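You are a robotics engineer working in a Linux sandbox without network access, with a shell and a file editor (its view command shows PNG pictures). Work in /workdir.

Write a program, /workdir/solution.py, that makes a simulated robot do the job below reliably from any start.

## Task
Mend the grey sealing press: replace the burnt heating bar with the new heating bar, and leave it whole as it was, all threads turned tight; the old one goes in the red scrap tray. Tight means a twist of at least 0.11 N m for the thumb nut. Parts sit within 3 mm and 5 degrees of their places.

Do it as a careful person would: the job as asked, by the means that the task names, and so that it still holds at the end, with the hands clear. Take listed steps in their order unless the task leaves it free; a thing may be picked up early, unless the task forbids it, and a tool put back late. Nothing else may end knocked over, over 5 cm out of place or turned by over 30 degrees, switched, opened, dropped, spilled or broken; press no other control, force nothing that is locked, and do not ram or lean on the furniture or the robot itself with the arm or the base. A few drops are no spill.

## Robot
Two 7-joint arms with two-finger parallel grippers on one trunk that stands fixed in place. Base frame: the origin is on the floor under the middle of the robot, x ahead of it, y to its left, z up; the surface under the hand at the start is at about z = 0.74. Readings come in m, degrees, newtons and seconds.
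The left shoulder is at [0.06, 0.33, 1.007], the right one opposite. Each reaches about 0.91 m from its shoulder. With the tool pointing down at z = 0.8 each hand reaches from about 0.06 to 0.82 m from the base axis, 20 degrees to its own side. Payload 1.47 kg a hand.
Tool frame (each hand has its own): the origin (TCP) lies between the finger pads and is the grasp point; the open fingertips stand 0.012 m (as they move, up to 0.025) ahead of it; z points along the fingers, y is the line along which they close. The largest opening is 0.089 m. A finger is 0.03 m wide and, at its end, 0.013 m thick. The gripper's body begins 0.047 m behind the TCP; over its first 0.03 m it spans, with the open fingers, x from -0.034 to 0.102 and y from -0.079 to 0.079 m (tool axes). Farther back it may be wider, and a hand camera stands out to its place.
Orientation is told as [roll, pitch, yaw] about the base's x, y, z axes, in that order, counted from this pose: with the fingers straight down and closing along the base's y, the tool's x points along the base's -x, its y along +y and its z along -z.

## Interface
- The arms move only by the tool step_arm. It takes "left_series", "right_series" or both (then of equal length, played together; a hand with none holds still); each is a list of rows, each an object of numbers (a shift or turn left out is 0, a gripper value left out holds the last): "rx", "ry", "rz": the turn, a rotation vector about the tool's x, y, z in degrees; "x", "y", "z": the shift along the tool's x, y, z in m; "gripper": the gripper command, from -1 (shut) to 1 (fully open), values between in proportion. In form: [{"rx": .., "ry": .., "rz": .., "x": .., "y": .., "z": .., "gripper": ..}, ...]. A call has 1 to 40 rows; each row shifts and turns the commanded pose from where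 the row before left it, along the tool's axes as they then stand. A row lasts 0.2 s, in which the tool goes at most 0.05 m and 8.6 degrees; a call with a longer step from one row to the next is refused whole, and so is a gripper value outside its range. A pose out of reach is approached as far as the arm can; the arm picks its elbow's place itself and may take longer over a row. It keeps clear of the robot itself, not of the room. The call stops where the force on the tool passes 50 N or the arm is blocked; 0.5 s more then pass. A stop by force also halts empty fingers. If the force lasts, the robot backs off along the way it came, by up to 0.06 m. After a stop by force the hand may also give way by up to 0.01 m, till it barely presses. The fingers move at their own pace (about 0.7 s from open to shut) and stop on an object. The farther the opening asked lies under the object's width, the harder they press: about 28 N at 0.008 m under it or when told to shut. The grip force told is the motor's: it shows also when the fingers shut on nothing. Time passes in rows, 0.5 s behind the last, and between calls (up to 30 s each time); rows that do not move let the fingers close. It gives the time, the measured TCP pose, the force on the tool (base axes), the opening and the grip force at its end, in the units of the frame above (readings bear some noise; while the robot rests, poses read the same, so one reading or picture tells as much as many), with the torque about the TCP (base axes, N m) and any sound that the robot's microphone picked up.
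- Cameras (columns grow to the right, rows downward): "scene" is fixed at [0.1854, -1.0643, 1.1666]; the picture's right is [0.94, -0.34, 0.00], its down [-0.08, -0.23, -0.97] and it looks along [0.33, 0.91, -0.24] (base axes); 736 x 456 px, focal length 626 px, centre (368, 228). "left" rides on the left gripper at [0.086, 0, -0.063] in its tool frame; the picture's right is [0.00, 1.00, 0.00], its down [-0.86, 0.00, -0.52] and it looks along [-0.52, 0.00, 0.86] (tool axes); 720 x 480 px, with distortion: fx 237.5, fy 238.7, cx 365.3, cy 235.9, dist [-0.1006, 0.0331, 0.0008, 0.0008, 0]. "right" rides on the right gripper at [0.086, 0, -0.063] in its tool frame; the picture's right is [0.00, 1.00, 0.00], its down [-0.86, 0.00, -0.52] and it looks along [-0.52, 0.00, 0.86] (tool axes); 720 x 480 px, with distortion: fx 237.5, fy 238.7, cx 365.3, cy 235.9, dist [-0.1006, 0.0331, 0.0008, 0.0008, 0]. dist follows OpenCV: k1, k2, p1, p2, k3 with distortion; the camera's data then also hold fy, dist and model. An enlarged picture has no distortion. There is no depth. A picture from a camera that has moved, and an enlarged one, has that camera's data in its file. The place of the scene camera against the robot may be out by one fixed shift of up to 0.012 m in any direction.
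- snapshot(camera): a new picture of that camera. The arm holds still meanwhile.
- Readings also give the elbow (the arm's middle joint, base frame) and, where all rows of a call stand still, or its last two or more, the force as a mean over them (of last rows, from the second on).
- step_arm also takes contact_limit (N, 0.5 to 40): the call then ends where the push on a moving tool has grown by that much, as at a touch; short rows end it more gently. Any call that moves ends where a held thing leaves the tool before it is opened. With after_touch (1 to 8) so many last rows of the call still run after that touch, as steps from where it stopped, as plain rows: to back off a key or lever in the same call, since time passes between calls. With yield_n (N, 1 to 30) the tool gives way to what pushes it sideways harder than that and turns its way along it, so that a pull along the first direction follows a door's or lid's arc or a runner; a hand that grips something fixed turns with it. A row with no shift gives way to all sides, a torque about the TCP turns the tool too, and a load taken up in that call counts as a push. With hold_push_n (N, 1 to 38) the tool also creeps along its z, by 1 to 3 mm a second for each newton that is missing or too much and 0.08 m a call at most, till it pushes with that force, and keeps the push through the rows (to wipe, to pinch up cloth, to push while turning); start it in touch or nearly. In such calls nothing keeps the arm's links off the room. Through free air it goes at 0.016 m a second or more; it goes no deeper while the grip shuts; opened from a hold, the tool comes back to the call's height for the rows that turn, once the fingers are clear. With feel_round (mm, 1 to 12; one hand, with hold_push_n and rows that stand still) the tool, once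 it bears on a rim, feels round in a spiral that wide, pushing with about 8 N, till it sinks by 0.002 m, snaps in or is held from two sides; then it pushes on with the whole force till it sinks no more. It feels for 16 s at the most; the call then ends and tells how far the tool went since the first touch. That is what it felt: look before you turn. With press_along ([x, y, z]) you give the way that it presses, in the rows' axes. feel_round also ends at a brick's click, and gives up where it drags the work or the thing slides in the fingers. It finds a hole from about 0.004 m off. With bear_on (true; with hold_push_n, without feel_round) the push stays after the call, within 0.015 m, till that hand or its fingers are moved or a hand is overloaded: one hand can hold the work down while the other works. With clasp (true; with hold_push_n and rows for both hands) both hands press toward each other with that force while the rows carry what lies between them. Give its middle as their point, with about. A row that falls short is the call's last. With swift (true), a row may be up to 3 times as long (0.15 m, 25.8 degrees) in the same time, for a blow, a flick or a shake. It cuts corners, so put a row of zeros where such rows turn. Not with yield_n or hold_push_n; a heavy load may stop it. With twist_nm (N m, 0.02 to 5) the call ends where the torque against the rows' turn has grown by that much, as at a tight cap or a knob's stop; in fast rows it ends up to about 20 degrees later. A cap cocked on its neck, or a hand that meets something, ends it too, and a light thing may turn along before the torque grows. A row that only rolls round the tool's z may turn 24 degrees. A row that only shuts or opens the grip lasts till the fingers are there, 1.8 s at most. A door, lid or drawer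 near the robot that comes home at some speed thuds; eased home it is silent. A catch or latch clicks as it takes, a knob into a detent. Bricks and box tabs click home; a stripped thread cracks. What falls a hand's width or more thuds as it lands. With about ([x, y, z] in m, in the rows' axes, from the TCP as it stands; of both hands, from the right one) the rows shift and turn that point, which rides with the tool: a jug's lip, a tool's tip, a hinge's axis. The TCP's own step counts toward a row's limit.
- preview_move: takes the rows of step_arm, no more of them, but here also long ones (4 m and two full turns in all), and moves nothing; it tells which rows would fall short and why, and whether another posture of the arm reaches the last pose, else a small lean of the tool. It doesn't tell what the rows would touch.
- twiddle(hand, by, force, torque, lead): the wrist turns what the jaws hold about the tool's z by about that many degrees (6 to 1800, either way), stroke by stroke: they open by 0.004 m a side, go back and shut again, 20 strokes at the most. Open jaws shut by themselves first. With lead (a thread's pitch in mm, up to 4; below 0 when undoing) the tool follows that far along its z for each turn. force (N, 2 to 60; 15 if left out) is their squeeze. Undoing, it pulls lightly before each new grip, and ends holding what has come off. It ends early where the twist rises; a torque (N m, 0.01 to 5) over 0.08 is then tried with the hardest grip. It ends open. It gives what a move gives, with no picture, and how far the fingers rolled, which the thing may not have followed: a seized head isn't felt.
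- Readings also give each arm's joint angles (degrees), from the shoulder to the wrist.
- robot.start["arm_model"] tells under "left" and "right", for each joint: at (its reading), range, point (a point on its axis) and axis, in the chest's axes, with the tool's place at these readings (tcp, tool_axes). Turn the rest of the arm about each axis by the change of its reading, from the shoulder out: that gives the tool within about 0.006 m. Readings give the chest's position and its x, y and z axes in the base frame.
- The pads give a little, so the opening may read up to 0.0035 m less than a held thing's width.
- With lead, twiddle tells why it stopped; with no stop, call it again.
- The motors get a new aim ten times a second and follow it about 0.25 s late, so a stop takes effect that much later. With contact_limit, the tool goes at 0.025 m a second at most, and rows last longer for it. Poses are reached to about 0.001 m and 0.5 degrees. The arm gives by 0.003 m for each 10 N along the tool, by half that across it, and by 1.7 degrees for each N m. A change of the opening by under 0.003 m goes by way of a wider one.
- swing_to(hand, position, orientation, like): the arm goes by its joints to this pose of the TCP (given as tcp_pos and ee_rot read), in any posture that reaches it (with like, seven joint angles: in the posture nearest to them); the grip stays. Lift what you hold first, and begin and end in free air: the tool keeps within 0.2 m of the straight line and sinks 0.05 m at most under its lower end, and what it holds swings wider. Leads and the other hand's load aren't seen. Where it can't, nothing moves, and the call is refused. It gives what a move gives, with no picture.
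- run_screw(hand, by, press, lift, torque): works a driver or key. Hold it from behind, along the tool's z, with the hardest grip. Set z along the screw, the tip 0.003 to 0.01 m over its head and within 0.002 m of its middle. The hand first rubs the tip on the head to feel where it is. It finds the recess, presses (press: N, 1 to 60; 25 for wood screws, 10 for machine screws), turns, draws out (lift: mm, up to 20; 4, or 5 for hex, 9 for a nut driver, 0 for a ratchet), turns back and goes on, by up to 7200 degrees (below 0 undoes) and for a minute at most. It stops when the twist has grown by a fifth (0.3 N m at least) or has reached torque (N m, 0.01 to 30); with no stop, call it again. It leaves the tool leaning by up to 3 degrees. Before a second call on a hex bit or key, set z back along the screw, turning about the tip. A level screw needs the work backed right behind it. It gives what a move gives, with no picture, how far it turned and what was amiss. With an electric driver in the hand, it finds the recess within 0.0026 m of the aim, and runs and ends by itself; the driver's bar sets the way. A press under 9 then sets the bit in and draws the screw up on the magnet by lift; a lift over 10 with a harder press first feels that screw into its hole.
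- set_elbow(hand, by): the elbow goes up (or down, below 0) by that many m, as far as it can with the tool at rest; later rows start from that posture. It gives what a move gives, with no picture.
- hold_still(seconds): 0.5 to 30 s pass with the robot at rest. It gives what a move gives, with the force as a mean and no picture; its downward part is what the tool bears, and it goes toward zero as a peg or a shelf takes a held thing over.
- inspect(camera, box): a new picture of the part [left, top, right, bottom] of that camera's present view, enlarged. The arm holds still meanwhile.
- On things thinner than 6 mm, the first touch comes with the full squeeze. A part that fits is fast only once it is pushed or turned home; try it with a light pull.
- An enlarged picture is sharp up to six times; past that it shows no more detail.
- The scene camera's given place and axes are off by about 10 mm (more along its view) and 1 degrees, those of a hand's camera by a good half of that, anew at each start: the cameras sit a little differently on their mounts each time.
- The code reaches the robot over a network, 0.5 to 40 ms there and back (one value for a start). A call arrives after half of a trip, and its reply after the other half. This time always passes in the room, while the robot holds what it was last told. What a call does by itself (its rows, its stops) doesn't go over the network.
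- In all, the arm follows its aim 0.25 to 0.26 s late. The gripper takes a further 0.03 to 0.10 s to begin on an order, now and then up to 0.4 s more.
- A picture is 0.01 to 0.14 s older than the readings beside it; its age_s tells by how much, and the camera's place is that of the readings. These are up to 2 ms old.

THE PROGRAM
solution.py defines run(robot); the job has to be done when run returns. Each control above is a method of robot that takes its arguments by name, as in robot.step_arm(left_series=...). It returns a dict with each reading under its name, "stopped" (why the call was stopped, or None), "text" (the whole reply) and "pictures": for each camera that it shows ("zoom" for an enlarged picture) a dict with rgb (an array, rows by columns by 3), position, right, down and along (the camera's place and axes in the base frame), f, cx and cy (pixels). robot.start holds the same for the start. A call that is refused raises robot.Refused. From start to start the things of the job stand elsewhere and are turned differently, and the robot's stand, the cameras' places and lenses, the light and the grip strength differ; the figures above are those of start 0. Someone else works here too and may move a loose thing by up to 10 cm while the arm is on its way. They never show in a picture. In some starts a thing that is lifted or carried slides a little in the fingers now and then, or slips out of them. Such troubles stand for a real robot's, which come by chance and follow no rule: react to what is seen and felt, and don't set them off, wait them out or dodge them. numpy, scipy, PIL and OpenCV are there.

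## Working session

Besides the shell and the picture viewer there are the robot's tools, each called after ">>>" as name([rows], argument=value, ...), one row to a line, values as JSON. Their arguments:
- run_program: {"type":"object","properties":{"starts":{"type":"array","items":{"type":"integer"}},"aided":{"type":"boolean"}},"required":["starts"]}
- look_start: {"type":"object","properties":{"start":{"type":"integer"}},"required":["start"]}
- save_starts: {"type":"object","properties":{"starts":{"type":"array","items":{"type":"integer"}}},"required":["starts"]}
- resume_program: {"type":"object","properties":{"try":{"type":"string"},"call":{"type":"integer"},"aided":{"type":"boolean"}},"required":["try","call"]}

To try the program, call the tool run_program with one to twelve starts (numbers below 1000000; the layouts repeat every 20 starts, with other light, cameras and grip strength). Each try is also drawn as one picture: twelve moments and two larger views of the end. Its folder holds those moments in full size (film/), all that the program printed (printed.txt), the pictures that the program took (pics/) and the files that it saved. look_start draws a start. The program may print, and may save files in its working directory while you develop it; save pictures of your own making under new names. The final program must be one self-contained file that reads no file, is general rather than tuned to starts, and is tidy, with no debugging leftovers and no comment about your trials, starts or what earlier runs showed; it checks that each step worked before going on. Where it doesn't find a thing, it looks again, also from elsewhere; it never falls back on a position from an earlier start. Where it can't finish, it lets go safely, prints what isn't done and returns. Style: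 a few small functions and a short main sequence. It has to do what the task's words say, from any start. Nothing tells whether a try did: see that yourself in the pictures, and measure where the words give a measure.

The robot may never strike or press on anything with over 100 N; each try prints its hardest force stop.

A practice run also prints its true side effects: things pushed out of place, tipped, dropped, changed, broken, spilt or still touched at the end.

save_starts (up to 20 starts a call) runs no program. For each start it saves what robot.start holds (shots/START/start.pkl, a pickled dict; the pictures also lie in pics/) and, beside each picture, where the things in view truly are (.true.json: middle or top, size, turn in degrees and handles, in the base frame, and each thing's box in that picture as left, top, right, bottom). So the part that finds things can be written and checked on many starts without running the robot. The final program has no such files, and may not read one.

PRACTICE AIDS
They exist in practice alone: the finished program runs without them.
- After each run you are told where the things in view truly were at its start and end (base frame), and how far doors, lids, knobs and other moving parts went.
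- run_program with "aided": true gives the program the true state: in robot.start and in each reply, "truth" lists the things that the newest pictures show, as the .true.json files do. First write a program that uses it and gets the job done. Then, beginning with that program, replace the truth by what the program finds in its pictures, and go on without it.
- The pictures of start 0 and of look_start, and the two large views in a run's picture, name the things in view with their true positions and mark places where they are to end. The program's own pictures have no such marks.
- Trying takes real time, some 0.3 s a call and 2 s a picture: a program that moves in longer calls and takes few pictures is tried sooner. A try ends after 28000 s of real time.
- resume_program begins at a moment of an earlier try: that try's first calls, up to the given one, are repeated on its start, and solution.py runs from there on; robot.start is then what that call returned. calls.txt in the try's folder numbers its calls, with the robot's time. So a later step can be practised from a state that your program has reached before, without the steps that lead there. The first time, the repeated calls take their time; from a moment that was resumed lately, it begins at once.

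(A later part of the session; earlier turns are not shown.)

```bash
cd /workdir; ls; cat mk.sh; wc -l src/*; cat src/a_geom.py src/b_view.py
```

```text
dev
lg.sh
m.png
m_scene0.png
m_scene1.png
mk.sh
mont.py
pics
runs
shots
solution.py
src
start0
summ.py
#!/bin/bash
cd /workdir; cat src/[a-z]_*.py > solution.py; [ "$1" = final ] || cat dev/hook.py >> solution.py; python -m pyflakes solution.py 2>/dev/null; python -m py_compile solution.py && wc -l solution.py; rm -rf __pycache__
   57 src/a_geom.py
  184 src/b_view.py
   70 src/c_parts.py
  167 src/d_hand.py
  362 src/e_job.py
  840 total
"""Replaces the burnt heating bar of the sealing press.

The press is a stack: body, heating bar on two pins, cloth cover on two studs, two thumb nuts, arm in its forks.
The parts are found with the hand cameras, which are calibrated on their own fingers, and are seated by touch.
"""
import itertools
from dataclasses import dataclass

import cv2
import numpy as np
from scipy.spatial.transform import Rotation

UP = np.array([0.0, 0.0, 1.0])
TABLE = 0.74


# ---------------------------------------------------------------- poses (4 x 4 matrices)

def pose(x=0.0, y=0.0, z=0.0, yaw=0.0):
    return rigid([x, y, z], Rotation.from_euler("z", yaw, degrees=True).as_matrix())


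def rigid(position, axes):
    return np.vstack([np.column_stack([axes, position]), [0, 0, 0, 1]])


def nudge(step):
    """The pose for a shift and a rotation vector."""
    return rigid(step[:3], Rotation.from_rotvec(step[3:]).as_matrix())


def between(a, b):
    """The shift and rotation vector that lead from pose a to pose b, in a's axes."""
    change = np.linalg.inv(a) @ b
    return np.r_[change[:3, 3], Rotation.from_matrix(change[:3, :3]).as_rotvec()]


def carried(frame, points):
    return np.asarray(points) @ frame[:3, :3].T + frame[:3, 3]


def yaw_of(frame):
    return np.degrees(np.arctan2(frame[1, 0], frame[0, 0]))


def apart(a, b):
    """The level distance between two poses."""
    return np.linalg.norm(a[:2, 3] - b[:2, 3])


def unit(vectors):
    return vectors / np.linalg.norm(vectors, axis=-1, keepdims=True)


def lattice(xs, ys, zs):
    return np.array([(x, y, z) for x in xs for y in ys for z in zs], float)



# ---------------------------------------------------------------- pictures

SHADES = {  # each is low on the bare bench and near 1 on its material
    "brass": lambda r, g, b: (g - b) / np.clip(g, 0.3, 0.8) / 0.6,
    "cloth": lambda r, g, b: np.minimum((r - b) / (r + 0.1), 2 * (g - b) / (g + 0.1)) / 0.36,
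    "red": lambda r, g, b: (r - 1.3 * g) / (r + 0.1) / 0.35,
    "black": lambda r, g, b: (0.66 - np.maximum(r, g)) / 0.4,
    "pale": lambda r, g, b: (g - 0.8) / 0.6,
    "dim": lambda r, g, b: (1.1 - r) / 0.6,
    "green": lambda r, g, b: (g - r) / (g + 0.1) / 0.04,
}


def bench_colour(rgb):
    pixels = rgb.reshape(-1, 3).astype(float)
    grey = (pixels.max(axis=1) < 1.25 * pixels.min(axis=1)) & (pixels.min(axis=1) > 0.6 * np.median(pixels))
    return np.median(pixels[grey], axis=0)


class View:
    """An undistorted picture, white-balanced on the bench, and its camera's pose."""

    def __init__(self, picture, camera, tint):
        self.rgb = (picture["rgb"] / tint).astype(np.float32)
        self.camera, self.eye = camera, camera[:3, 3]
        self.focal = picture["f"]
        self.centre = np.array([picture["cx"], picture["cy"]]) - 0.5
        self.clear = np.ones(self.rgb.shape[:2], np.float32)

    def pixels(self, points):
        local = carried(np.linalg.inv(self.camera), points)
        return (self.centre + self.focal * local[..., :2] / np.maximum(local[..., 2:], 0.005)).astype(np.float32)

    def hide(self, points):
        cv2.fillConvexPoly(self.clear, cv2.convexHull(self.pixels(points).astype(np.int32)), 0)

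    def colours(self, points):
        """The colours at a 2-D array of points, and which of these are in sight."""
        at = self.pixels(points)
        return cv2.remap(self.rgb, at, None, cv2.INTER_LINEAR), cv2.remap(self.clear, at, None, cv2.INTER_LINEAR) > 0.99

    def shade(self, name, points):
        rgb, seen = self.colours(points)
        return np.clip(SHADES[name](*np.moveaxis(rgb, -1, 0)), 0, 1), seen


# ---------------------------------------------------------------- outlines and their fit to close pictures

@dataclass
class Outline:
    """Points on an edge, run anticlockwise round a shade."""
    shade: str
    points: np.ndarray
    tangents: np.ndarray
    wall: float = 0.0  # the height of the side below the edge
    rounding: float = 0.0  # the radius by which the surface stands off from the points


def lines(shade, segments, **options):
    segments = np.array(segments, float)
    points = np.concatenate([np.linspace(start, end, 24) for start, end in segments])
    return Outline(shade, points, np.repeat(unit(segments[:, 1] - segments[:, 0]), 24, axis=0), **options)


def sides(shade, back, front, y, z, **options):
    return lines(shade, [[(back, -y, z), (front, -y, z)], [(front, y, z), (back, y, z)]], **options)


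def ends(shade, back, front, y, z, **options):
    return lines(shade, [[(back, y, z), (back, -y, z)], [(front, -y, z), (front, y, z)]], **options)


def ring(x, radius, z, count):
    angles = np.linspace(0, 2 * np.pi, count, endpoint=False)
    return np.column_stack([x + radius * np.cos(angles), radius * np.sin(angles), np.full(count, z)])


def circle(shade, x, radius, z, **options):
    return Outline(shade, ring(x, radius, z, 32), np.cross(UP, ring(0, 1, 0, 32)), **options)


def edges(outline, frame, view, reach):
    """Look across the outline for its edge: the points in sight, the ways across, the offsets, the contrasts."""
    points, tangents = carried(frame, outline.points), outline.tangents @ frame[:3, :3].T
    facing = np.sum(np.cross(tangents, frame[:3, 2]) * (view.eye - points), axis=1) > 0
    points = points - np.outer(facing * outline.wall, frame[:3, 2])
    across = unit(np.cross(points - view.eye, tangents))
    points = points + outline.rounding * across
    offsets = np.linspace(-1.5 * reach, 1.5 * reach, 61)
    profile, seen = view.shade(outline.shade, points[:, None] + offsets[:, None] * across[:, None])
    fall = cv2.filter2D(profile, -1, np.array([[1, 2, 2, 1, 0, -1, -2, -2, -1]]) / 6)[:, 10:-10]
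    near = fall >= 0.7 * fall.max(axis=1, keepdims=True)
    near &= np.abs(np.arange(41) - fall.argmax(axis=1)[:, None]) < 8
    offset = np.sum(near * fall * offsets[10:-10], axis=1) / np.maximum(np.sum(near * fall, axis=1), 1e-6)
    seen = seen[:, 10:-10].all(axis=1)
    return points[seen], across[seen], offset[seen], fall.max(axis=1)[seen]


def agreement(outlines, frame, views):
    """The share of its points in sight that lie on an edge, for the worst of the outlines."""
    shares = []
    for outline in outlines:
        _, _, offset, contrast = map(np.concatenate, zip(*(edges(outline, frame, view, 0.002) for view in views)))
        shares.append(np.sum((np.abs(offset) < 0.0009) & (contrast > 0.08)) / max(len(offset), 16))
    return min(shares)


def fit(outlines, views, start, freedom, reach):
    """Shift and turn a frame, by about its freedom (m, degrees), till its outlines lie on edges within reach."""
    stiffness = 0.0003 / np.maximum(np.r_[freedom[:3], np.radians(freedom[3:])], 1e-7)
    frame = start
    for reach in np.r_[reach, np.geomspace(reach, 0.001, 6), 0.001]:
        found = [edges(outline, frame, view, reach) for view in views for outline in outlines]
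        points, across, offset, contrast = map(np.concatenate, zip(*found))
        slopes = np.hstack([across @ frame[:3, :3], np.cross(points - frame[:3, 3], across) @ frame[:3, :3]])
        step = np.zeros(6)
        for scale in (1.0, 0.5, 0.25, 0.15, 0.15):
            miss = offset - slopes @ step
            weight = np.clip(contrast / 0.2, 0, 1) / (1 + (miss / (scale * reach)) ** 2)
            step = np.linalg.solve(slopes.T * weight @ slopes + np.diag(stiffness ** 2),
                                   slopes.T * weight @ offset - stiffness ** 2 * between(start, frame))
        frame = frame @ nudge(step)
    return frame


# ---------------------------------------------------------------- charts of the bench, from wide pictures

CELL = 0.002
GRID = np.stack(np.meshgrid(np.arange(0.24, 0.78, CELL), np.arange(-0.56, 0.44, CELL), [0.0], indexing="ij"), -1)[:, :, 0]


def distances(point):
    return np.linalg.norm(GRID[..., :2] - point[:2], axis=-1)


def shifted(chart, offsets):
    """For each offset, the chart as read that far from each of its cells."""
    cells = np.round(offsets[:, :2] / CELL).astype(int)
    margin, (rows, columns) = np.abs(cells).max(), chart.shape
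    padded = np.pad(chart, margin)
    return [padded[i:i + rows, j:j + columns] for i, j in cells + margin]


def best_frame(scores, z):
    """The highest score of (yaw, chart of scores) pairs, and its frame."""
    score, cell, yaw = max((chart.max(), chart.argmax(), yaw) for yaw, chart in scores)
    return score, pose(*GRID.reshape(-1, 3)[cell, :2], z, yaw)


def chart_of(shade, views, z):
    """A shade over the level at a height, as the mean of the views that see each cell."""
    values, seen = zip(*(view.shade(shade, GRID + UP * z) for view in views))
    return np.sum(np.multiply(values, seen), axis=0) / np.maximum(np.sum(seen, axis=0, dtype=np.float32), 1)


def search(shape, views, z, bias):
    """Where a shape that lies at a height shows all of its marks best: the score and the frame."""
    charts = [chart_of(shade, views, z + on[0, 2]) for shade, on, _ in shape.marks]

    def score(turn):
        return np.min([sum(shifted(chart, carried(turn, on))) / len(on) - sum(shifted(chart, carried(turn, off))) / len(off)
                       for chart, (_, on, off) in zip(charts, shape.marks)], axis=0)

    return best_frame(((yaw, score(pose(yaw=yaw)) + bias) for yaw in range(0, shape.period, 3)), z)


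def bare_table(views):
    """Charts of where the grey bench lies bare, and the wooden table beside it."""
    bench, wood = np.zeros((2, *GRID.shape[:2]), bool)
    for view in views:
        rgb, seen = view.colours(GRID + UP * TABLE)
        r, g, b = np.moveaxis(cv2.GaussianBlur(rgb, (0, 0), 1) + 0.01, -1, 0)
        smooth = np.hypot(*np.gradient(np.log(g))) < 0.02
        bench |= wide_patches(seen & smooth & (np.abs(r / b - 1) < 0.12) & (g > 0.7))
        wood |= wide_patches(seen & (np.abs(r / g - 1.25) < 0.22) & (np.abs(b / g - 0.65) < 0.18) & (g > 0.55))
    return bench, wood


def wide_patches(chart):
    opened = cv2.morphologyEx(chart.astype(np.uint8), cv2.MORPH_OPEN, np.ones((7, 7)))
    _, labels, stats, _ = cv2.connectedComponentsWithStats(opened, connectivity=4)
    return (labels > 0) & (stats[labels, cv2.CC_STAT_AREA] * CELL ** 2 > 0.015)
```

```bash
cd /workdir; cat src/c_parts.py src/d_hand.py
```

```text
# ---------------------------------------------------------------- the parts

@dataclass(eq=False)
class Shape:
    """A part's looks and measures, in a frame at the middle of its underside whose x runs along it."""
    outlines: list  # edges to fit in close pictures
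    marks: list  # a shade, points that have it and points that don't: to find the part in wide pictures
    sights: list  # x and radius of what the close pictures take in
    extent: tuple  # back, front, half width, height
    period: int  # it looks the same after a turn by so many degrees
    width: float = 0.0  # between the fingers
    grip: float = 0.03  # the TCP's height when it is grasped
    play: float = 0.0  # on its seat

    def box(self):
        back, front, half_width, height = self.extent
        return lattice((back, front), (-half_width, half_width), (0, height))

    def turns(self):
        return [pose(yaw=yaw) for yaw in range(0, 360, self.period)]


@dataclass(eq=False)
class Part:
    name: str
    shape: Shape
    levels: tuple  # the heights at which it may lie
    frame: np.ndarray = None  # where it was last seen


def spot(x, radius, margin, z):
    return "brass", ring(x, radius, z, 6), ring(x, radius + margin, z, 10)


def strip(shade, back, front, y, z):
    xs = np.linspace(back + 0.005, front - 0.005, 7)
    beside = lattice(xs, (-y - 0.008, y + 0.008), [z]), lattice((back - 0.008, front + 0.008), np.linspace(-y, y, 5), [z])
    return shade, lattice(xs, (0.005 - y, y - 0.005), [z]), np.vstack(beside)


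BODY = 0.792  # the top of the press's body, whose frame lies there, with x toward the forks
PIN, STUD, FORK = 0.082, 0.116, 0.17  # along the press
NUT_TIGHT, NUT_LOOSE, ARM_SEAT = 0.003, 0.008, 0.012  # above the body
HANDLE, KNURL = dict(wall=0.008, rounding=0.0087), dict(wall=0.0102, rounding=0.0007)

ARM = Shape([sides("black", -0.135, -0.07, 0.01, 0.0371, **HANDLE), ends("black", -0.141, -0.064, 0.009, 0.0371, **HANDLE)],
            [strip("black", -0.147, -0.057, 0.018, 0.04),
             ("green", lattice(np.linspace(-0.03, 0.12, 8), (-0.006, 0.006), [0.033]), ring(-0.2, 0.02, 0.033, 8))],
            [(-0.1, 0.055)], (-0.15, 0.185, 0.019, 0.045), 360, width=0.031, grip=0.034)
COVER = Shape([sides("cloth", -0.093, 0.093, 0.0115, 0.0117), ends("cloth", -0.0978, 0.0978, 0.009, 0.0117)],
              [strip("cloth", -0.098, 0.098, 0.012, 0.012)],
              [(-0.085, 0.035), (0.085, 0.035)], (-0.129, 0.129, 0.013, 0.012), 180, width=0.0253, grip=0.0275, play=0.0015)
NEW_BAR, OLD_BAR = (
    Shape([circle("brass", x, 0.005, 0.0094) for x in (-PIN, PIN)],
          [("brass", ring(x, 0.003, 0.009, 6), lattice(np.linspace(0.6 * x, 0.88 * x, 4), [0], [0.009])) for x in (-PIN, PIN)]
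          + [strip(shade, -0.07, 0.07, 0.008, 0.009)],
          [(-PIN, 0.02), (PIN, 0.02)], (-0.092, 0.092, 0.007, 0.009), 180, width=0.0139, grip=0.027, play=0.001)
    for shade in ("pale", "dim"))
NUT = Shape([circle("brass", 0, 0.0106, 0.0148, **KNURL)], [spot(0, 0.006, 0.016, 0.012)],
            [(0, 0.025)], (-0.012, 0.012, 0.012, 0.016), 3, width=0.0225, grip=0.0315)
TRAY = Shape([sides("red", -0.105, 0.105, 0.0424, 0.021, wall=0.016), ends("red", -0.1224, 0.1224, 0.028, 0.021, wall=0.016)],
             [strip("red", -0.125, 0.125, 0.046, 0.015)], [(-0.085, 0.07), (0.085, 0.07)], (-0.123, 0.123, 0.043, 0.022), 180)
PINS = Shape([circle("brass", x, 0.002, 0.006, wall=0.006) for x in (-PIN, PIN)],
             [spot(x, 0.001, 0.007, 0.003) for x in (-PIN, PIN)], NEW_BAR.sights, NEW_BAR.extent, 180)
NUTS = Shape([circle("brass", x, 0.0106, NUT_TIGHT + 0.0148, **KNURL) for x in (-STUD, STUD)],
             [spot(x, 0.006, 0.016, NUT_TIGHT + 0.012) for x in (-STUD, STUD)],
             [(-STUD, 0.025), (STUD, 0.025)], COVER.extent, 180)
PRESS_EXTENT = lattice((-0.15, 0.19), (-0.046, 0.046), [0])


# ---------------------------------------------------------------- the hands

class Trouble(Exception):
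    """A step did not work."""


OPEN = 0.089
REACH = 0.705  # from the shoulder, level, at the height of travel
TRAVEL = 0.90  # the TCP's height at which the fingers clear everything on the bench
TOOL_AXES = np.array([-1, 1, -1, -1, 1, -1])  # a hand's frame here has z up and x the way its camera looks
MOUNT = rigid([-0.086, 0, 0.063], Rotation.from_matrix([[0, 0.8559, 0.5172], [1, 0, 0], [0, 0.5172, -0.8559]]).as_matrix())
WIDE_BOX, FINGER_BOXES = (120, 0, 600, 320), ((20, 260, 350, 480), (380, 260, 710, 480))
FINGER_EDGES = np.array([  # the silhouette of one open finger, as its camera sees it
    [(-16.41, 51.11, 2.45), (-15.96, 51.36, -9.05)], [(-8.83, 57.82, 26.06), (-8.15, 58.2, 8.06)],
    [(-15.63, 51.18, -10.12), (-15.57, 46.99, -10.18)], [(-10.99, 44.56, -10.9), (10.99, 44.32, -10.43)],
    [(13.86, 44.34, -6.0), (13.85, 44.33, 22.0)], [(-8.9, 70.98, 41.74), (-9.04, 64.12, 35.11)]]) / 1000
FINGERS = [lines("black", FINGER_EDGES), lines("black", FINGER_EDGES[:, ::-1] * [1, -1, 1])]


class Hand:
    def __init__(self, robot, side):
        self.robot, self.side, self.sign = robot, side, 1 if side == "left" else -1
        self.shoulder = np.array([0.06, 0.33 * self.sign])
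        self.lens = robot.start["pictures"][side]
        self.mount, self.tint = MOUNT, None
        self.part, self.held = None, None  # what it holds, and that part's frame in the hand's
        self.read(robot.start)
        self.aim = self.pose

    def read(self, reply):
        position, angles, self.force, self.width, self.joints = (
            np.array(reply[f"{self.side}_{name}"])
            for name in ("tcp_pos", "ee_rot", "contact_force", "gripper_width", "joint angles"))
        self.pose = rigid(position, Rotation.from_euler("xyz", angles, degrees=True).as_matrix())

    def play(self, steps, **options):
        """Play steps (shift and rotation vector each); returns why they were stopped, if they were."""
        rows = [dict(zip(("x", "y", "z", "rx", "ry", "rz"), (np.r_[s[:3], np.degrees(s[3:])] * TOOL_AXES).tolist()))
                for s in steps]
        reply = self.robot.step_arm(**{f"{self.side}_series": rows}, **options)
        self.read(reply)
        for step in steps:
            self.aim = self.aim @ nudge(step)
        if reply["stopped"] or "hold_push_n" in options:
            self.aim = self.pose
        if self.part and not self.grips(self.part):
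            lost, self.part = self.part, None
            raise Trouble(f"the {lost.name} slipped out of the {self.side} hand")
        return reply["stopped"]

    def grip(self, width):
        self.read(self.robot.step_arm(**{f"{self.side}_series": [{"gripper": 2 * width / OPEN - 1}]}))

    def grips(self, part):
        return abs(self.width - part.shape.width) < 0.004

    def rest(self):
        self.read(self.robot.hold_still(seconds=0.5))

    def slide(self, target, pace=0.04, turn=8.0, **options):
        """Go straight to a pose, by pace (m) and turn (degrees) a row; returns why it was stopped, if it was."""
        way = between(self.aim, target)
        count = int(max(np.linalg.norm(way[:3]) / pace, np.degrees(np.linalg.norm(way[3:])) / turn)) + 1
        path = [self.aim @ nudge(way * i / count) for i in range(count + 1)]
        steps = [between(a, b) for a, b in zip(path, path[1:])]
        for first in range(0, count, 40):
            if stopped := self.play(steps[first:first + 40], **options):
                return stopped
        return None

    def go(self, target, pace=0.04, **options):
        stopped = self.slide(target, pace, **options)
        if stopped or np.linalg.norm(between(self.pose, target)[:3]) > 0.008:
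            self.aim = self.pose
            raise Trouble(f"the {self.side} hand fell short: {stopped or 'out of reach'}")
        self.aim = self.aim @ nudge(0.2 * between(self.aim, self.pose))

    def settle(self, target, within=0.0005):
        """Go to a pose nearby, and take out what the joints' friction leaves."""
        for _ in range(6):
            self.go(target, 0.01)
            miss = between(self.pose, target)
            if max(np.abs(miss[:3]).max(), 0.1 * abs(miss[5])) < within:
                break
            self.aim = self.aim @ nudge(0.5 * between(self.aim, self.pose))

    def wind(self, frame):
        """A yaw, counted the way in which this wrist can turn far."""
        return (self.sign * yaw_of(frame) + 30) % 360 - 30

    def reach(self, frame):
        return np.linalg.norm(frame[:2, 3] - self.shoulder)

    def nearest(self, frame):
        """A pose, drawn toward the shoulder as far as it is out of reach."""
        return pose(*unit(self.shoulder - frame[:2, 3]) * max(0, self.reach(frame) - REACH)) @ frame

    def strain(self, frame):
        return self.reach(frame) + abs(self.wind(frame) - 80) / 4000

    def rise(self):
        if self.aim[2, 3] < TRAVEL - 0.005:
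            self.go(pose(z=TRAVEL - self.aim[2, 3]) @ self.aim, 0.02)

    def travel(self, target):
        """Rise, cross over to above a pose, and make wide turns well short of what stands behind the press."""
        self.rise()
        target = pose(z=max(0, TRAVEL - target[2, 3])) @ target
        turn_from, turn_to = (np.array([min(end[0, 3], 0.5), *end[1:3, 3], self.wind(end)]) for end in (self.aim, target))
        turn = abs(turn_to[3] - turn_from[3])
        stations = np.linspace(turn_from, turn_to, 2 + int(turn / 150)) if turn > 30 else []
        for station in [pose(x, y, z, self.sign * wind) for x, y, z, wind in stations] + [target]:
            if np.linalg.norm(between(self.aim, station)) > 0.005:
                self.go(station)
            if abs(self.joints[2]) > 25:  # an elbow that wanders sideways runs the shoulder to its end
                self.read(self.robot.set_elbow(hand=self.side, by=0.1))
                self.aim = self.pose

    def withdraw(self):
        self.travel(pose(0.36, 0.45 * self.sign, 1.06, 60 * self.sign))

    def picture(self, box):
        picture = self.robot.inspect(camera=self.side, box=[int(side) for side in box])["pictures"]["zoom"]
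        axes = Rotation.from_matrix(np.column_stack([picture[name] for name in ("right", "down", "along")]))
        self.pose = rigid(self.pose[:3, 3], axes.as_matrix() @ MOUNT[:3, :3].T)
        return picture

    def calibrate(self, station):
        """Find how the camera sits on the hand from its open fingers, seen against two backgrounds."""
        pictures = [self.picture(box) for box in FINGER_BOXES]
        self.travel(station)
        self.rest()
        self.tint = bench_colour(self.picture(WIDE_BOX)["rgb"])
        views = [View(picture, MOUNT, self.tint) for picture in pictures + [self.picture(box) for box in FINGER_BOXES]]
        fingers = pose()
        for reach in (0.012, 0.002):
            fingers = fit(FINGERS, views, fingers, [0.01] * 3 + [2] * 3, reach)
        if agreement(FINGERS, fingers, views) < 0.7:
            raise Trouble(f"the {self.side} camera does not make out its fingers")
        self.mount = np.linalg.inv(fingers) @ MOUNT

    def view(self, box):
        """An enlarged picture of a box of the camera's view, with what the gripper hides marked."""
        view = View(self.picture(box), self.pose @ self.mount, self.tint)
        pad, tip = self.width / 2, 0.027 - 22 * (self.width / 2) ** 2.36
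        blocks = [lattice((-0.034, 0.1), (-0.06, 0.06), (0.047, 0.06))]
        for side in (-1, 1):
            blocks.append(lattice((-0.016, 0.016), (side * pad, side * (pad + 0.011)), (-tip, 0.047)))
            blocks.append(lattice((-0.016, 0.016), (side * (pad + 0.005), side * (pad + 0.03)), (0.037 - tip, 0.047)))
        for block in blocks:
            view.hide(carried(self.pose, block))
        return view

    def close_views(self, shape, frame):
        """Enlarged views of a part's telling places."""
        self.rest()
        views = []
        for along, radius in shape.sights:
            x, y, depth = carried(np.linalg.inv(self.pose @ self.mount) @ frame, [along, 0, shape.extent[3]])
            spread = (x * x + y * y) / depth ** 2
            scale = self.lens["f"] * (1 + self.lens["dist"][0] * spread + self.lens["dist"][1] * spread ** 2) / depth
            half = np.clip(scale * radius * np.sqrt(1 + spread), 40, 240) * np.array([1.5, 1])
            middle = np.clip([self.lens["cx"] + scale * x, self.lens["cy"] + scale * y], half, [720, 480] - half)
            views.append(self.view([*(middle - half), *(middle + half)]))
        return views
```

```bash
cd /workdir; cat src/e_job.py; cat dev/hook.py; cat lg.sh; ls dev runs
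```

```text
# ---------------------------------------------------------------- finding things

STATIONS = ((0.52, 0.2, 1.08), (0.47, 0.12, 1.02), (0.58, 0.26, 1.04))  # of the left hand; the right one mirrors it
LOOSE, FLAT, IN_FINGERS = (0.01, 0.01, 0.003, 1, 1, 5), (0.01, 0.01, 0, 0, 0, 5), (0.004, 0.0005, 0.002, 0.3, 3, 0.5)


class Bench:
    """The two hands, and what is known of the things before them."""

    def __init__(self, robot):
        self.hands = [Hand(robot, side) for side in ("left", "right")]
        self.press = Part("press", NUTS, (BODY,))
        self.arm = Part("press arm", ARM, (BODY + ARM_SEAT, TABLE))
        self.nuts = [Part("thumb nut", NUT, (TABLE, BODY + NUT_LOOSE, BODY + NUT_TIGHT)) for _ in range(2)]
        self.cover = Part("cloth cover", COVER, (TABLE, BODY))
        self.new_bar = Part("new heating bar", NEW_BAR, (TABLE + 0.012, TABLE, BODY))
        self.old_bar = Part("burnt heating bar", OLD_BAR, (TABLE + 0.004, TABLE, BODY))
        self.tray = Part("scrap tray", TRAY, (TABLE,))
        self.views = {}

    def station(self, hand, number):
        x, y, z = STATIONS[number]
        return pose(x, y * hand.sign, z)

    def survey(self, number):
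        """Wide views from both hands, kept until they are found to be out of date."""
        if number not in self.views:
            for hand in sorted(self.hands, key=lambda hand: hand.pose[2, 3]):
                hand.travel(self.station(hand, number))
                hand.rest()
            self.views[number] = [hand.view(WIDE_BOX) for hand in self.hands]
        return self.views[number]

    def make_way(self, hand):
        for other in self.hands:
            if other is not hand:
                other.withdraw()


def odds(bench, part, z, barred):
    """A chart that favours places near a part's last one, and rules out those where it can't be."""
    chart = -sum(distances(frame[:, 3]) < 0.015 for frame in barred if abs(frame[2, 3] - z) < 0.007)
    if z >= BODY and part is not bench.press and bench.press.frame is not None:
        chart = chart - (distances(bench.press.frame[:, 3]) > 0.16)
    return chart if part.frame is None else chart - 0.4 * distances(part.frame[:, 3])


def sightings(bench, part):
    """Where the wide views show something like a part, the likeliest place first, from one station after another."""
    for number in range(len(STATIONS)):
        barred = [nut.frame for nut in bench.nuts if part.shape is NUT and nut is not part]
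        for _ in range(2):
            found = [search(part.shape, bench.survey(number), z, odds(bench, part, z, barred)) for z in part.levels]
            score, frame = max(found, key=lambda pair: pair[0])
            if score < 0.15:
                break
            if part.frame is not None:
                frame = min((frame @ turn for turn in part.shape.turns()), key=lambda f: abs(between(part.frame, f)[5]))
            yield frame
            barred.append(frame)
    raise Trouble(f"the {part.name} is not to be found")


def grasp_for(hands, shape, *frames):
    """The hand that gets at a part most easily at all of these frames, and its pose for the first of them."""
    def grasps(hand, frame):
        return sorted((frame @ turn @ pose(z=shape.grip) for turn in shape.turns()), key=hand.strain)

    hand = min(hands, key=lambda hand: max(hand.strain(grasps(hand, frame)[0]) for frame in frames))
    return hand, grasps(hand, frames[0])[0]


def inspect(bench, hand, part, guess):
    """Look closely where a part is thought to be, from one side and, with an empty hand, from above."""
    grasp = grasp_for([hand], part.shape, guess)[1]
    above = hand.nearest(pose(*grasp[:2, 3], TRAVEL, yaw_of(grasp)) @ pose(part.shape.sights[0][0] + 0.056))
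    aside = min((above @ pose(y=side * (0.11 if hand.part else 0.06)) for side in (-1, 1)), key=hand.reach)
    bench.make_way(hand)
    views = []
    for viewpoint in [aside] if hand.part else [aside, above]:
        hand.travel(viewpoint)
        views += hand.close_views(part.shape, guess)
    for view in views if hand.part else []:
        view.hide(carried(hand.pose @ hand.held, hand.part.shape.box()))
    frame = fit(part.shape.outlines, views, guess, FLAT if hand.part or part is bench.press else LOOSE, 0.005)
    level = pose(*frame[:2, 3], min(part.levels, key=lambda z: abs(z - frame[2, 3])), yaw_of(frame))
    if misfit(part.shape, frame, level) < 0.002:
        frame = fit(part.shape.outlines, views, level, FLAT, 0.002)
    return frame if agreement(part.shape.outlines, frame, views) > 0.6 else None


def locate(bench, part, hands, *goals):
    """Find a part where it was last seen, or else anywhere; returns the hand that found it."""
    bench.views.clear()
    for guess in itertools.chain([part.frame], sightings(bench, part)):
        hand = grasp_for(hands, part.shape, guess, *goals)[0]
        if (frame := inspect(bench, hand, part, guess)) is not None:
            if part is not bench.press or misfit(part.shape, frame, part.frame) > part.shape.play:
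                part.frame = frame
            return hand


def misfit(shape, frame, goal):
    """How far the ends of a part are from where they should be."""
    ends = lattice(shape.extent[:2], [0], [0])
    return min(np.linalg.norm(carried(frame @ turn, ends) - carried(goal, ends), axis=1).max() for turn in shape.turns())


def plan_parking(bench):
    """Choose places on bare table for the parts that come off; returns their frames."""
    views = bench.survey(0)
    grey, wood = bare_table(views)
    yellow = np.median(chart_of("brass", views, TABLE), axis=0) * (GRID[0, :, 1] > 0)
    allowed = GRID[..., 1] < GRID[0, yellow.argmax(), 1] - 0.09  # the yellow line ends the bay
    allowed &= distances(carried(bench.press.frame, [FORK, 0, 0])) > 0.13
    taken = [carried(bench.press.frame, PRESS_EXTENT), carried(bench.tray.frame, TRAY.box()),
             carried(bench.new_bar.frame, NEW_BAR.box() * [1, 3.5, 1])]
    places = {}
    for part, start in ((bench.cover, 0), (bench.arm, 0), (bench.nuts[0], -STUD), (bench.nuts[1], STUD)):
        free = np.uint8(grey | wood) if part is bench.arm else cv2.dilate(np.uint8(grey), np.ones((7, 7)))
        for outline in taken:
            cv2.fillConvexPoly(free, cv2.convexHull(((outline - GRID[0, 0])[:, 1::-1] / CELL).astype(np.int32)), 0)
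        places[part] = parking_place(bench, part, bench.press.frame @ pose(start), free, allowed)
        taken.append(carried(places[part], part.shape.box()))
    return places


def parking_place(bench, part, start, free, allowed):
    """The nearest frame where a part and the fingers round it have room."""
    back, front, half_width, _ = part.shape.extent
    room = cv2.distanceTransform(np.pad(free, 1), cv2.DIST_L2, 5)[1:-1, 1:-1] * CELL - half_width
    spine = lattice(np.linspace(back + half_width, front - half_width, 9), [0], [0])
    hands = [hand for hand in bench.hands if hand.reach(start) < REACH]
    allowed = allowed & np.any([distances(hand.shoulder) < REACH - 0.02 for hand in hands], axis=0)
    cost = distances(start[:, 3]) + 8 * np.maximum(GRID[..., 0] - 0.62, 0)

    def score(turn):
        spare = np.minimum(np.min(shifted(room, carried(turn @ pose(yaw=yaw_of(start)), spine)), axis=0), room - 0.024)
        return np.where(allowed & (spare > 0), 15 * np.minimum(spare, 0.025) - cost, -np.inf)

    value, frame = best_frame(((yaw_of(start) + yaw, score(pose(yaw=yaw)) - abs(yaw) / 2000) for yaw in range(-110, 111, 5)), TABLE)
    if value == -np.inf:
        raise Trouble(f"there is no room to lay the {part.name} down")
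    return frame


# ---------------------------------------------------------------- handling things

STROKE, STROKE_RISE = 130, 0.00029  # degrees, and what the thread gives for them
NUT_GRIP = BODY + 0.0395  # the TCP's height at a nut on its stud: the fingertips just clear the cover


def reach_down(hand, grasp, opening):
    hand.travel(grasp)
    hand.grip(opening)
    hand.go(pose(z=0.025) @ grasp, 0.01, contact_limit=10)
    hand.settle(pose(z=0.025) @ grasp, 0.001)
    if hand.slide(grasp, 0.004, contact_limit=6):
        if hand.pose[2, 3] > grasp[2, 3] + 0.003:
            raise Trouble("the fingers met something on their way down")
        hand.go(pose(z=0.002) @ hand.aim)


def let_go(hand):
    hand.part = None
    if hand.width < OPEN - 0.005:
        hand.grip(min(OPEN, max(hand.width + 0.014, 0.03)))
    hand.rise()
    hand.grip(OPEN)


def stroke_ends(hand, nut):
    """The hand's poses at a nut on its stud, turned fully clockwise and fully anticlockwise."""
    return [pose(*nut.frame[:2, 3], NUT_GRIP, 75 * hand.sign + way * STROKE / 2) for way in (-1, 1)]


def grip_nut(hand, nut, at):
    if hand.width < 0.028:
        hand.grip(0.031)
    hand.go(at, turn=19)
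    hand.grip(0)
    if not hand.grips(nut):
        raise Trouble("the fingers missed the thumb nut")


def comes_free(hand):
    """Pull lightly on what is gripped."""
    here, height = hand.aim, hand.pose[2, 3]
    hand.play([np.r_[0.002 * UP, 0, 0, 0]] * 2 + [np.zeros(6)] * 3)
    if hand.force[2] > -2.5 and hand.pose[2, 3] > height + 0.002:
        return True
    hand.settle(here)
    return False


def unscrew(hand, nut):
    """Turn a nut till it is off its thread, and keep hold of it."""
    start, end = stroke_ends(hand, nut)
    reach_down(hand, start, 0.035)
    hand.settle(start)
    for count in range(30):
        grip_nut(hand, nut, start)
        hand.go(end, turn=15)
        if nut.frame[2, 3] + (count + 3) * STROKE_RISE > BODY + NUT_LOOSE and comes_free(hand):
            return
    raise Trouble("the thumb nut does not come off")


def screw_down(bench, nut):
    """Run a nut down its stud, tighten it, and check that it bears the twist and sits low."""
    hand = locate(bench, nut, bench.hands)
    end, start = stroke_ends(hand, nut)
    reach_down(hand, start, 0.035)
    hand.settle(start)
    for count in range(30):
        grip_nut(hand, nut, start)
        if hand.slide(end, turn=12, twist_nm=0.12, **({"hold_push_n": 3} if count < 3 else {})):
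            break
    for _ in range(4):
        grip_nut(hand, nut, start)
        tight = hand.slide(start @ pose(yaw=-60), turn=2, twist_nm=0.19) and abs(np.degrees(between(start, hand.pose)[5])) < 20
        if tight:
            break
    let_go(hand)
    locate(bench, nut, [hand])
    if not tight or nut.frame[2, 3] > BODY + NUT_TIGHT + 0.002:
        raise Trouble("the thumb nut is not tight")


def pick(bench, part, goal):
    """Find a part, take it with a hand that also reaches the goal, and lift it; returns that hand."""
    hand = locate(bench, part, bench.hands, goal)
    grasp = grasp_for([hand], part.shape, part.frame)[1]
    if part.shape is NUT and min(apart(part.frame, bench.press.frame @ pose(x)) for x in (-STUD, STUD)) < 0.005:
        unscrew(hand, part)
        part.frame = pose(*part.frame[:2, 3], BODY + NUT_LOOSE)
        held = pose(z=-NUT.grip)
    else:
        reach_down(hand, grasp, part.shape.width + 0.02)
        hand.grip(0)
        if not hand.grips(part):
            raise Trouble(f"the fingers missed the {part.name}")
        held = pose(z=-part.shape.grip)
    hand.part, hand.held = part, held
    hand.go(pose(z=0.025) @ hand.aim, 0.003, contact_limit=14)
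    hand.rise()
    return hand


def put(hand, goal, seated):
    """Lower the held part to a frame, by sight and then by touch, and let go of it there."""
    shape = hand.part.shape
    goal = grasp_for([hand], shape, goal)[1] @ pose(z=-shape.grip)
    clear = pose(z=0.032 if shape is ARM else 0.02)
    hand.travel(goal @ np.linalg.inv(hand.held))
    hand.go(clear @ goal @ np.linalg.inv(hand.held), 0.01, contact_limit=6)
    views = hand.close_views(shape, hand.pose @ hand.held)
    frame = fit(shape.outlines, views, hand.pose @ hand.held, IN_FINGERS, 0.005)
    if agreement(shape.outlines, frame, views) > 0.2:
        hand.held = np.linalg.inv(hand.pose) @ frame
    target = goal @ np.linalg.inv(hand.held)
    hand.settle(clear @ target)
    hand.slide(pose(z=-0.006) @ target, 0.002, contact_limit=4)
    if seated and hand.pose[2, 3] > target[2, 3] + 0.002:
        hand.play([np.zeros(6)] * 3, hold_push_n=4, feel_round=4)
    if hand.pose[2, 3] > target[2, 3] + (0.003 if seated else 0.006):
        raise Trouble(f"the {hand.part.name} does not go down into its place")
    hand.part.frame = hand.pose @ hand.held
    let_go(hand)


def move(bench, part, support, place):
    """Bring a part to a place, given in the frame of a support or (without one) in the base frame, and check it."""
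    def goal():
        return support.frame @ place if support else place

    hand = next((hand for hand in bench.hands if hand.part is part), None) or pick(bench, part, goal())
    if support:
        locate(bench, support, [hand])
    put(hand, goal(), seated=support is bench.press)
    locate(bench, part, [hand])
    if misfit(part.shape, part.frame, goal()) > (0.0025 if support is bench.press else 0.02):
        raise Trouble(f"the {part.name} is not in its place")


# ---------------------------------------------------------------- the job

ATTEMPTS = 6


def persist(step, bench, *arguments):
    """Do a step, starting it afresh where it goes wrong."""
    for attempt in range(ATTEMPTS):
        try:
            for hand in bench.hands if attempt else []:
                hand.rise() if hand.part else let_go(hand)
            return step(bench, *arguments)
        except Trouble as trouble:
            if attempt == ATTEMPTS - 1:
                raise
            print(f"{trouble}; trying again")


def look_round(bench):
    """Calibrate the cameras, find the press, the new bar and the tray, and plan where to lay parts down."""
    for hand in bench.hands:
        hand.calibrate(bench.station(hand, 0))
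    bench.arm.frame = next(sightings(bench, bench.arm))
    bench.press.frame = pose(*bench.arm.frame[:2, 3], BODY, yaw_of(bench.arm.frame))
    for part in (bench.new_bar, bench.tray):
        part.frame = next(sightings(bench, part))
    return plan_parking(bench)


def find_press(bench, shape):
    bench.press.shape = shape
    locate(bench, bench.press, bench.hands)


def mend(bench):
    press = bench.press
    parking = persist(look_round, bench)
    persist(move, bench, bench.arm, None, parking[bench.arm])
    persist(find_press, bench, NUTS)
    for nut, x in zip(bench.nuts, (-STUD, STUD)):
        nut.frame = press.frame @ pose(x, 0, NUT_TIGHT)
    for nut in bench.nuts:
        persist(move, bench, nut, None, parking[nut])
    bench.cover.frame = bench.old_bar.frame = press.frame
    persist(move, bench, bench.cover, None, parking[bench.cover])
    persist(move, bench, bench.old_bar, bench.tray, pose(z=0.004))
    press.shape = PINS
    persist(move, bench, bench.new_bar, press, pose())
    press.shape = NEW_BAR
    persist(move, bench, bench.cover, press, pose())
    press.shape = COVER
    for nut, x in zip(bench.nuts, (-STUD, STUD)):
        persist(move, bench, nut, press, pose(x, 0, NUT_LOOSE))
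        persist(screw_down, bench, nut)
    press.shape = NUTS
    persist(move, bench, bench.arm, press, pose(z=ARM_SEAT))


def clear_hands(bench):
    """Lay down what is still held, and take both hands away."""
    for hand in bench.hands:
        if hand.part:
            hand.slide(pose(z=TABLE + 0.02 - hand.aim[2, 3]) @ hand.aim, 0.004, contact_limit=4)
        let_go(hand)
        hand.withdraw()


def run(robot):
    bench = Bench(robot)
    try:
        mend(bench)
        print("The press is mended.")
    except (Trouble, robot.Refused) as trouble:
        print(f"The press is not mended: {trouble}")
    persist(clear_hands, bench)


# ---- dev hook
import pickle, builtins, traceback
_log = open('log.txt', 'w')
def log(*a): builtins.print(*a, file=_log, flush=True)
def print(*a): log('PRINT', *a); builtins.print(f"[#{Spy.me.n}]", *a)
np.set_printoptions(precision=4, suppress=True, linewidth=200)
class Spy:
    def __init__(s, robot): Spy.me = s; s.robot, s.start, s.Refused, s.n, s.pics, s.last, s.tag, s.truth, s.fits = robot, robot.start, robot.Refused, 0, [], robot.start, '', {}, []
    def __getattr__(s, name):
        def call(**k):
            s.n += 1; r = getattr(s.robot, name)(**k)
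            if 'time_s' in r: s.last = r
            if r.get('truth'): s.truth = r['truth']
            if name == 'inspect':
                r['pictures']['zoom']['idx'] = len(s.pics); pic = dict(r['pictures']['zoom']); pic.pop('rgb'); side = k['camera']
                s.pics.append(dict(pic, n=s.n, tag=s.tag, side=side, box=k['box'], p=s.last.get(side + '_tcp_pos'), rot=s.last.get(side + '_ee_rot'), w=s.last.get(side + '_gripper_width'), truth=r.get('truth')))
            elif name == 'set_elbow': log(f"  #{s.n} ELBOW {k['hand']}", r[k['hand'] + '_joint angles'], r[k['hand'] + '_tcp_pos'])
            elif name == 'step_arm':
                side = 'left' if 'left_series' in k else 'right'; g = lambda n: np.array(r[side + '_' + n]); rows = k[side + '_series']
                opt = {a: b for a, b in k.items() if 'series' not in a}
                extra = [l[:160] for l in r['text'].split('\n') if not l.startswith(('left_', 'right_', 'chest', 'time', 'stopped')) and 'joints allow' not in l]
                log(f"  #{s.n} t={r['time_s']} {side[0]} {len(rows)}{' g' if 'gripper' in rows[0] else ''} {opt or ''} p={g('tcp_pos')} r={g('ee_rot')} F={g('contact_force')} Tz={g('torque')[2]} w={g('gripper_width')} q={g('joint angles')[:3]} {'STOP ' + r['stopped'][:90] if r['stopped'] else ''} {extra or ''}")
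            return r
        return call
def _fmt(f): return f"{(f[:3, 3] * 1000).round(1)} {Rotation.from_matrix(f[:3, :3]).as_euler('xyz', degrees=True).round(1)}"
_view_init = View.__init__
def _vi(self, picture, camera, tint): _view_init(self, picture, camera, tint); self.idx, self.tint, self.hidden = picture['idx'], tint, []
View.__init__ = _vi
_hide = View.hide
def _hd(self, points): _hide(self, points); self.hidden.append(points)
View.hide = _hd
_fit = fit
def fit(outlines, views, start, freedom, reach):
    frame = _fit(outlines, views, start, freedom, reach); s = Spy.me
    name = next((k for k, v in globals().items() if isinstance(v, Shape) and v.outlines is outlines), 'FINGERS')
    want = dict(ARM='cloth cover|press arm', COVER='cloth cover', NEW_BAR='new heating bar', OLD_BAR='burnt heating bar', NUT='thumb nut', TRAY='red scrap tray', PINS='grey press body', NUTS='thumb nut').get(name, '').split('|')
    tr = [t for t in s.truth if t['name'] in want and 'centre' in t]
    log(f"FIT {len(s.fits)} {name} {'hand' if freedom is IN_FINGERS else 'flat' if freedom is FLAT else 'loose'} {_fmt(frame)} moved {(between(start, frame)[:3] * 1000).round(1)} agree {[round(float(agreement([o], frame, views)), 2) for o in outlines]}", [(t['centre'], t['yaw'], t['tilt']) for t in tr])
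    s.fits.append(dict(name=name, start=start, frame=frame, freedom=freedom, n=s.n, views=[(v.idx, v.camera, v.tint, v.hidden) for v in views], truth=s.truth))
    return frame
_search = search
def search(shape, views, z, bias):
    r = _search(shape, views, z, bias); log('SEARCH', next(k for k, v in globals().items() if v is shape), '%.2f' % r[0], _fmt(r[1]), [v.idx for v in views]); return r
def _wrap(name):
    f = globals()[name]
    def g(*a, **k):
        log(f"STEP {name} #{Spy.me.n} t={Spy.me.last['time_s']}", [x.name if isinstance(x, Part) else x.side if isinstance(x, Hand) else _fmt(x) for x in a if isinstance(x, (Part, Hand, np.ndarray))])
        return f(*a, **k)
    globals()[name] = g
for _n in ('move', 'put', 'unscrew', 'screw_down'): _wrap(_n)
_run = run
def run(robot):
    s = Spy(robot)
    try: _run(s)
    except Exception: log(traceback.format_exc()); raise
    finally: pickle.dump(s.pics, open('pics.pkl', 'wb')); pickle.dump(s.fits, open('fits.pkl', 'wb'))
#!/bin/bash
# lg.sh run from to
awk -v a=$2 -v b=$3 '{ if (match($0,/^  #[0-9]+/)) n=substr($0,4,RLENGTH-3)+0; if (n>=a && n<=b) print }' /workdir/runs/$1/log.txt | sed -e "s/contact_limit/cl/; s/stopped in row/row/; s/the force on the tool changed by as much as was asked.*/force/; s/  */ /g; s/\[ /[/g; s/ \]/]/g" | cut -c1-${4:-210}
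dev:
ba.py
ba2.py
ba3.py
ba4.py
ba5.py
c1.pkl
c1.py
c2.pkl
c2.py
c3.pkl
c3.py
c3e.pkl
c4.pkl
c4.py
c5.py
c6.py
cal.pkl
cal6.pkl
col.py
col2.py
d1.py
ds.py
e1.py
e10.py
e11.py
e12.py
e2.py
e3.py
e4.py
e5.py
e6.py
e7.py
e8.py
e9.py
ed.py
eyes.pkl
fing.pkl
fingfit.pkl
fl.py
fl2.py
fl3.py
fl4.py
hook.py
o1.py
r1.py
r2.py
r3.py
r4.py
rays.pkl
refit.py
show.py
t1.py
vlib.py
xlib.py

runs:
002_start3
003_start3
004_start3
005_start3
006_start3
007_start3
008_start23
008_start3
008_start43
009_start23
009_start3
010_start3
011_start1
011_start12
011_start20
011_start3
012_start1
012_start3
012_start5
012_start6
013_start1
013_start3
013_start5
013_start6
014_start1
014_start3
014_start5
014_start6
015_start0
015_start1
015_start10
015_start11
015_start2
015_start3
015_start4
015_start5
015_start6
015_start7
015_start8
015_start9
016_start0
016_start1
016_start12
016_start14
016_start3
016_start6
017_start6
018_start0
018_start1
018_start12
018_start14
018_start3
018_start6
```

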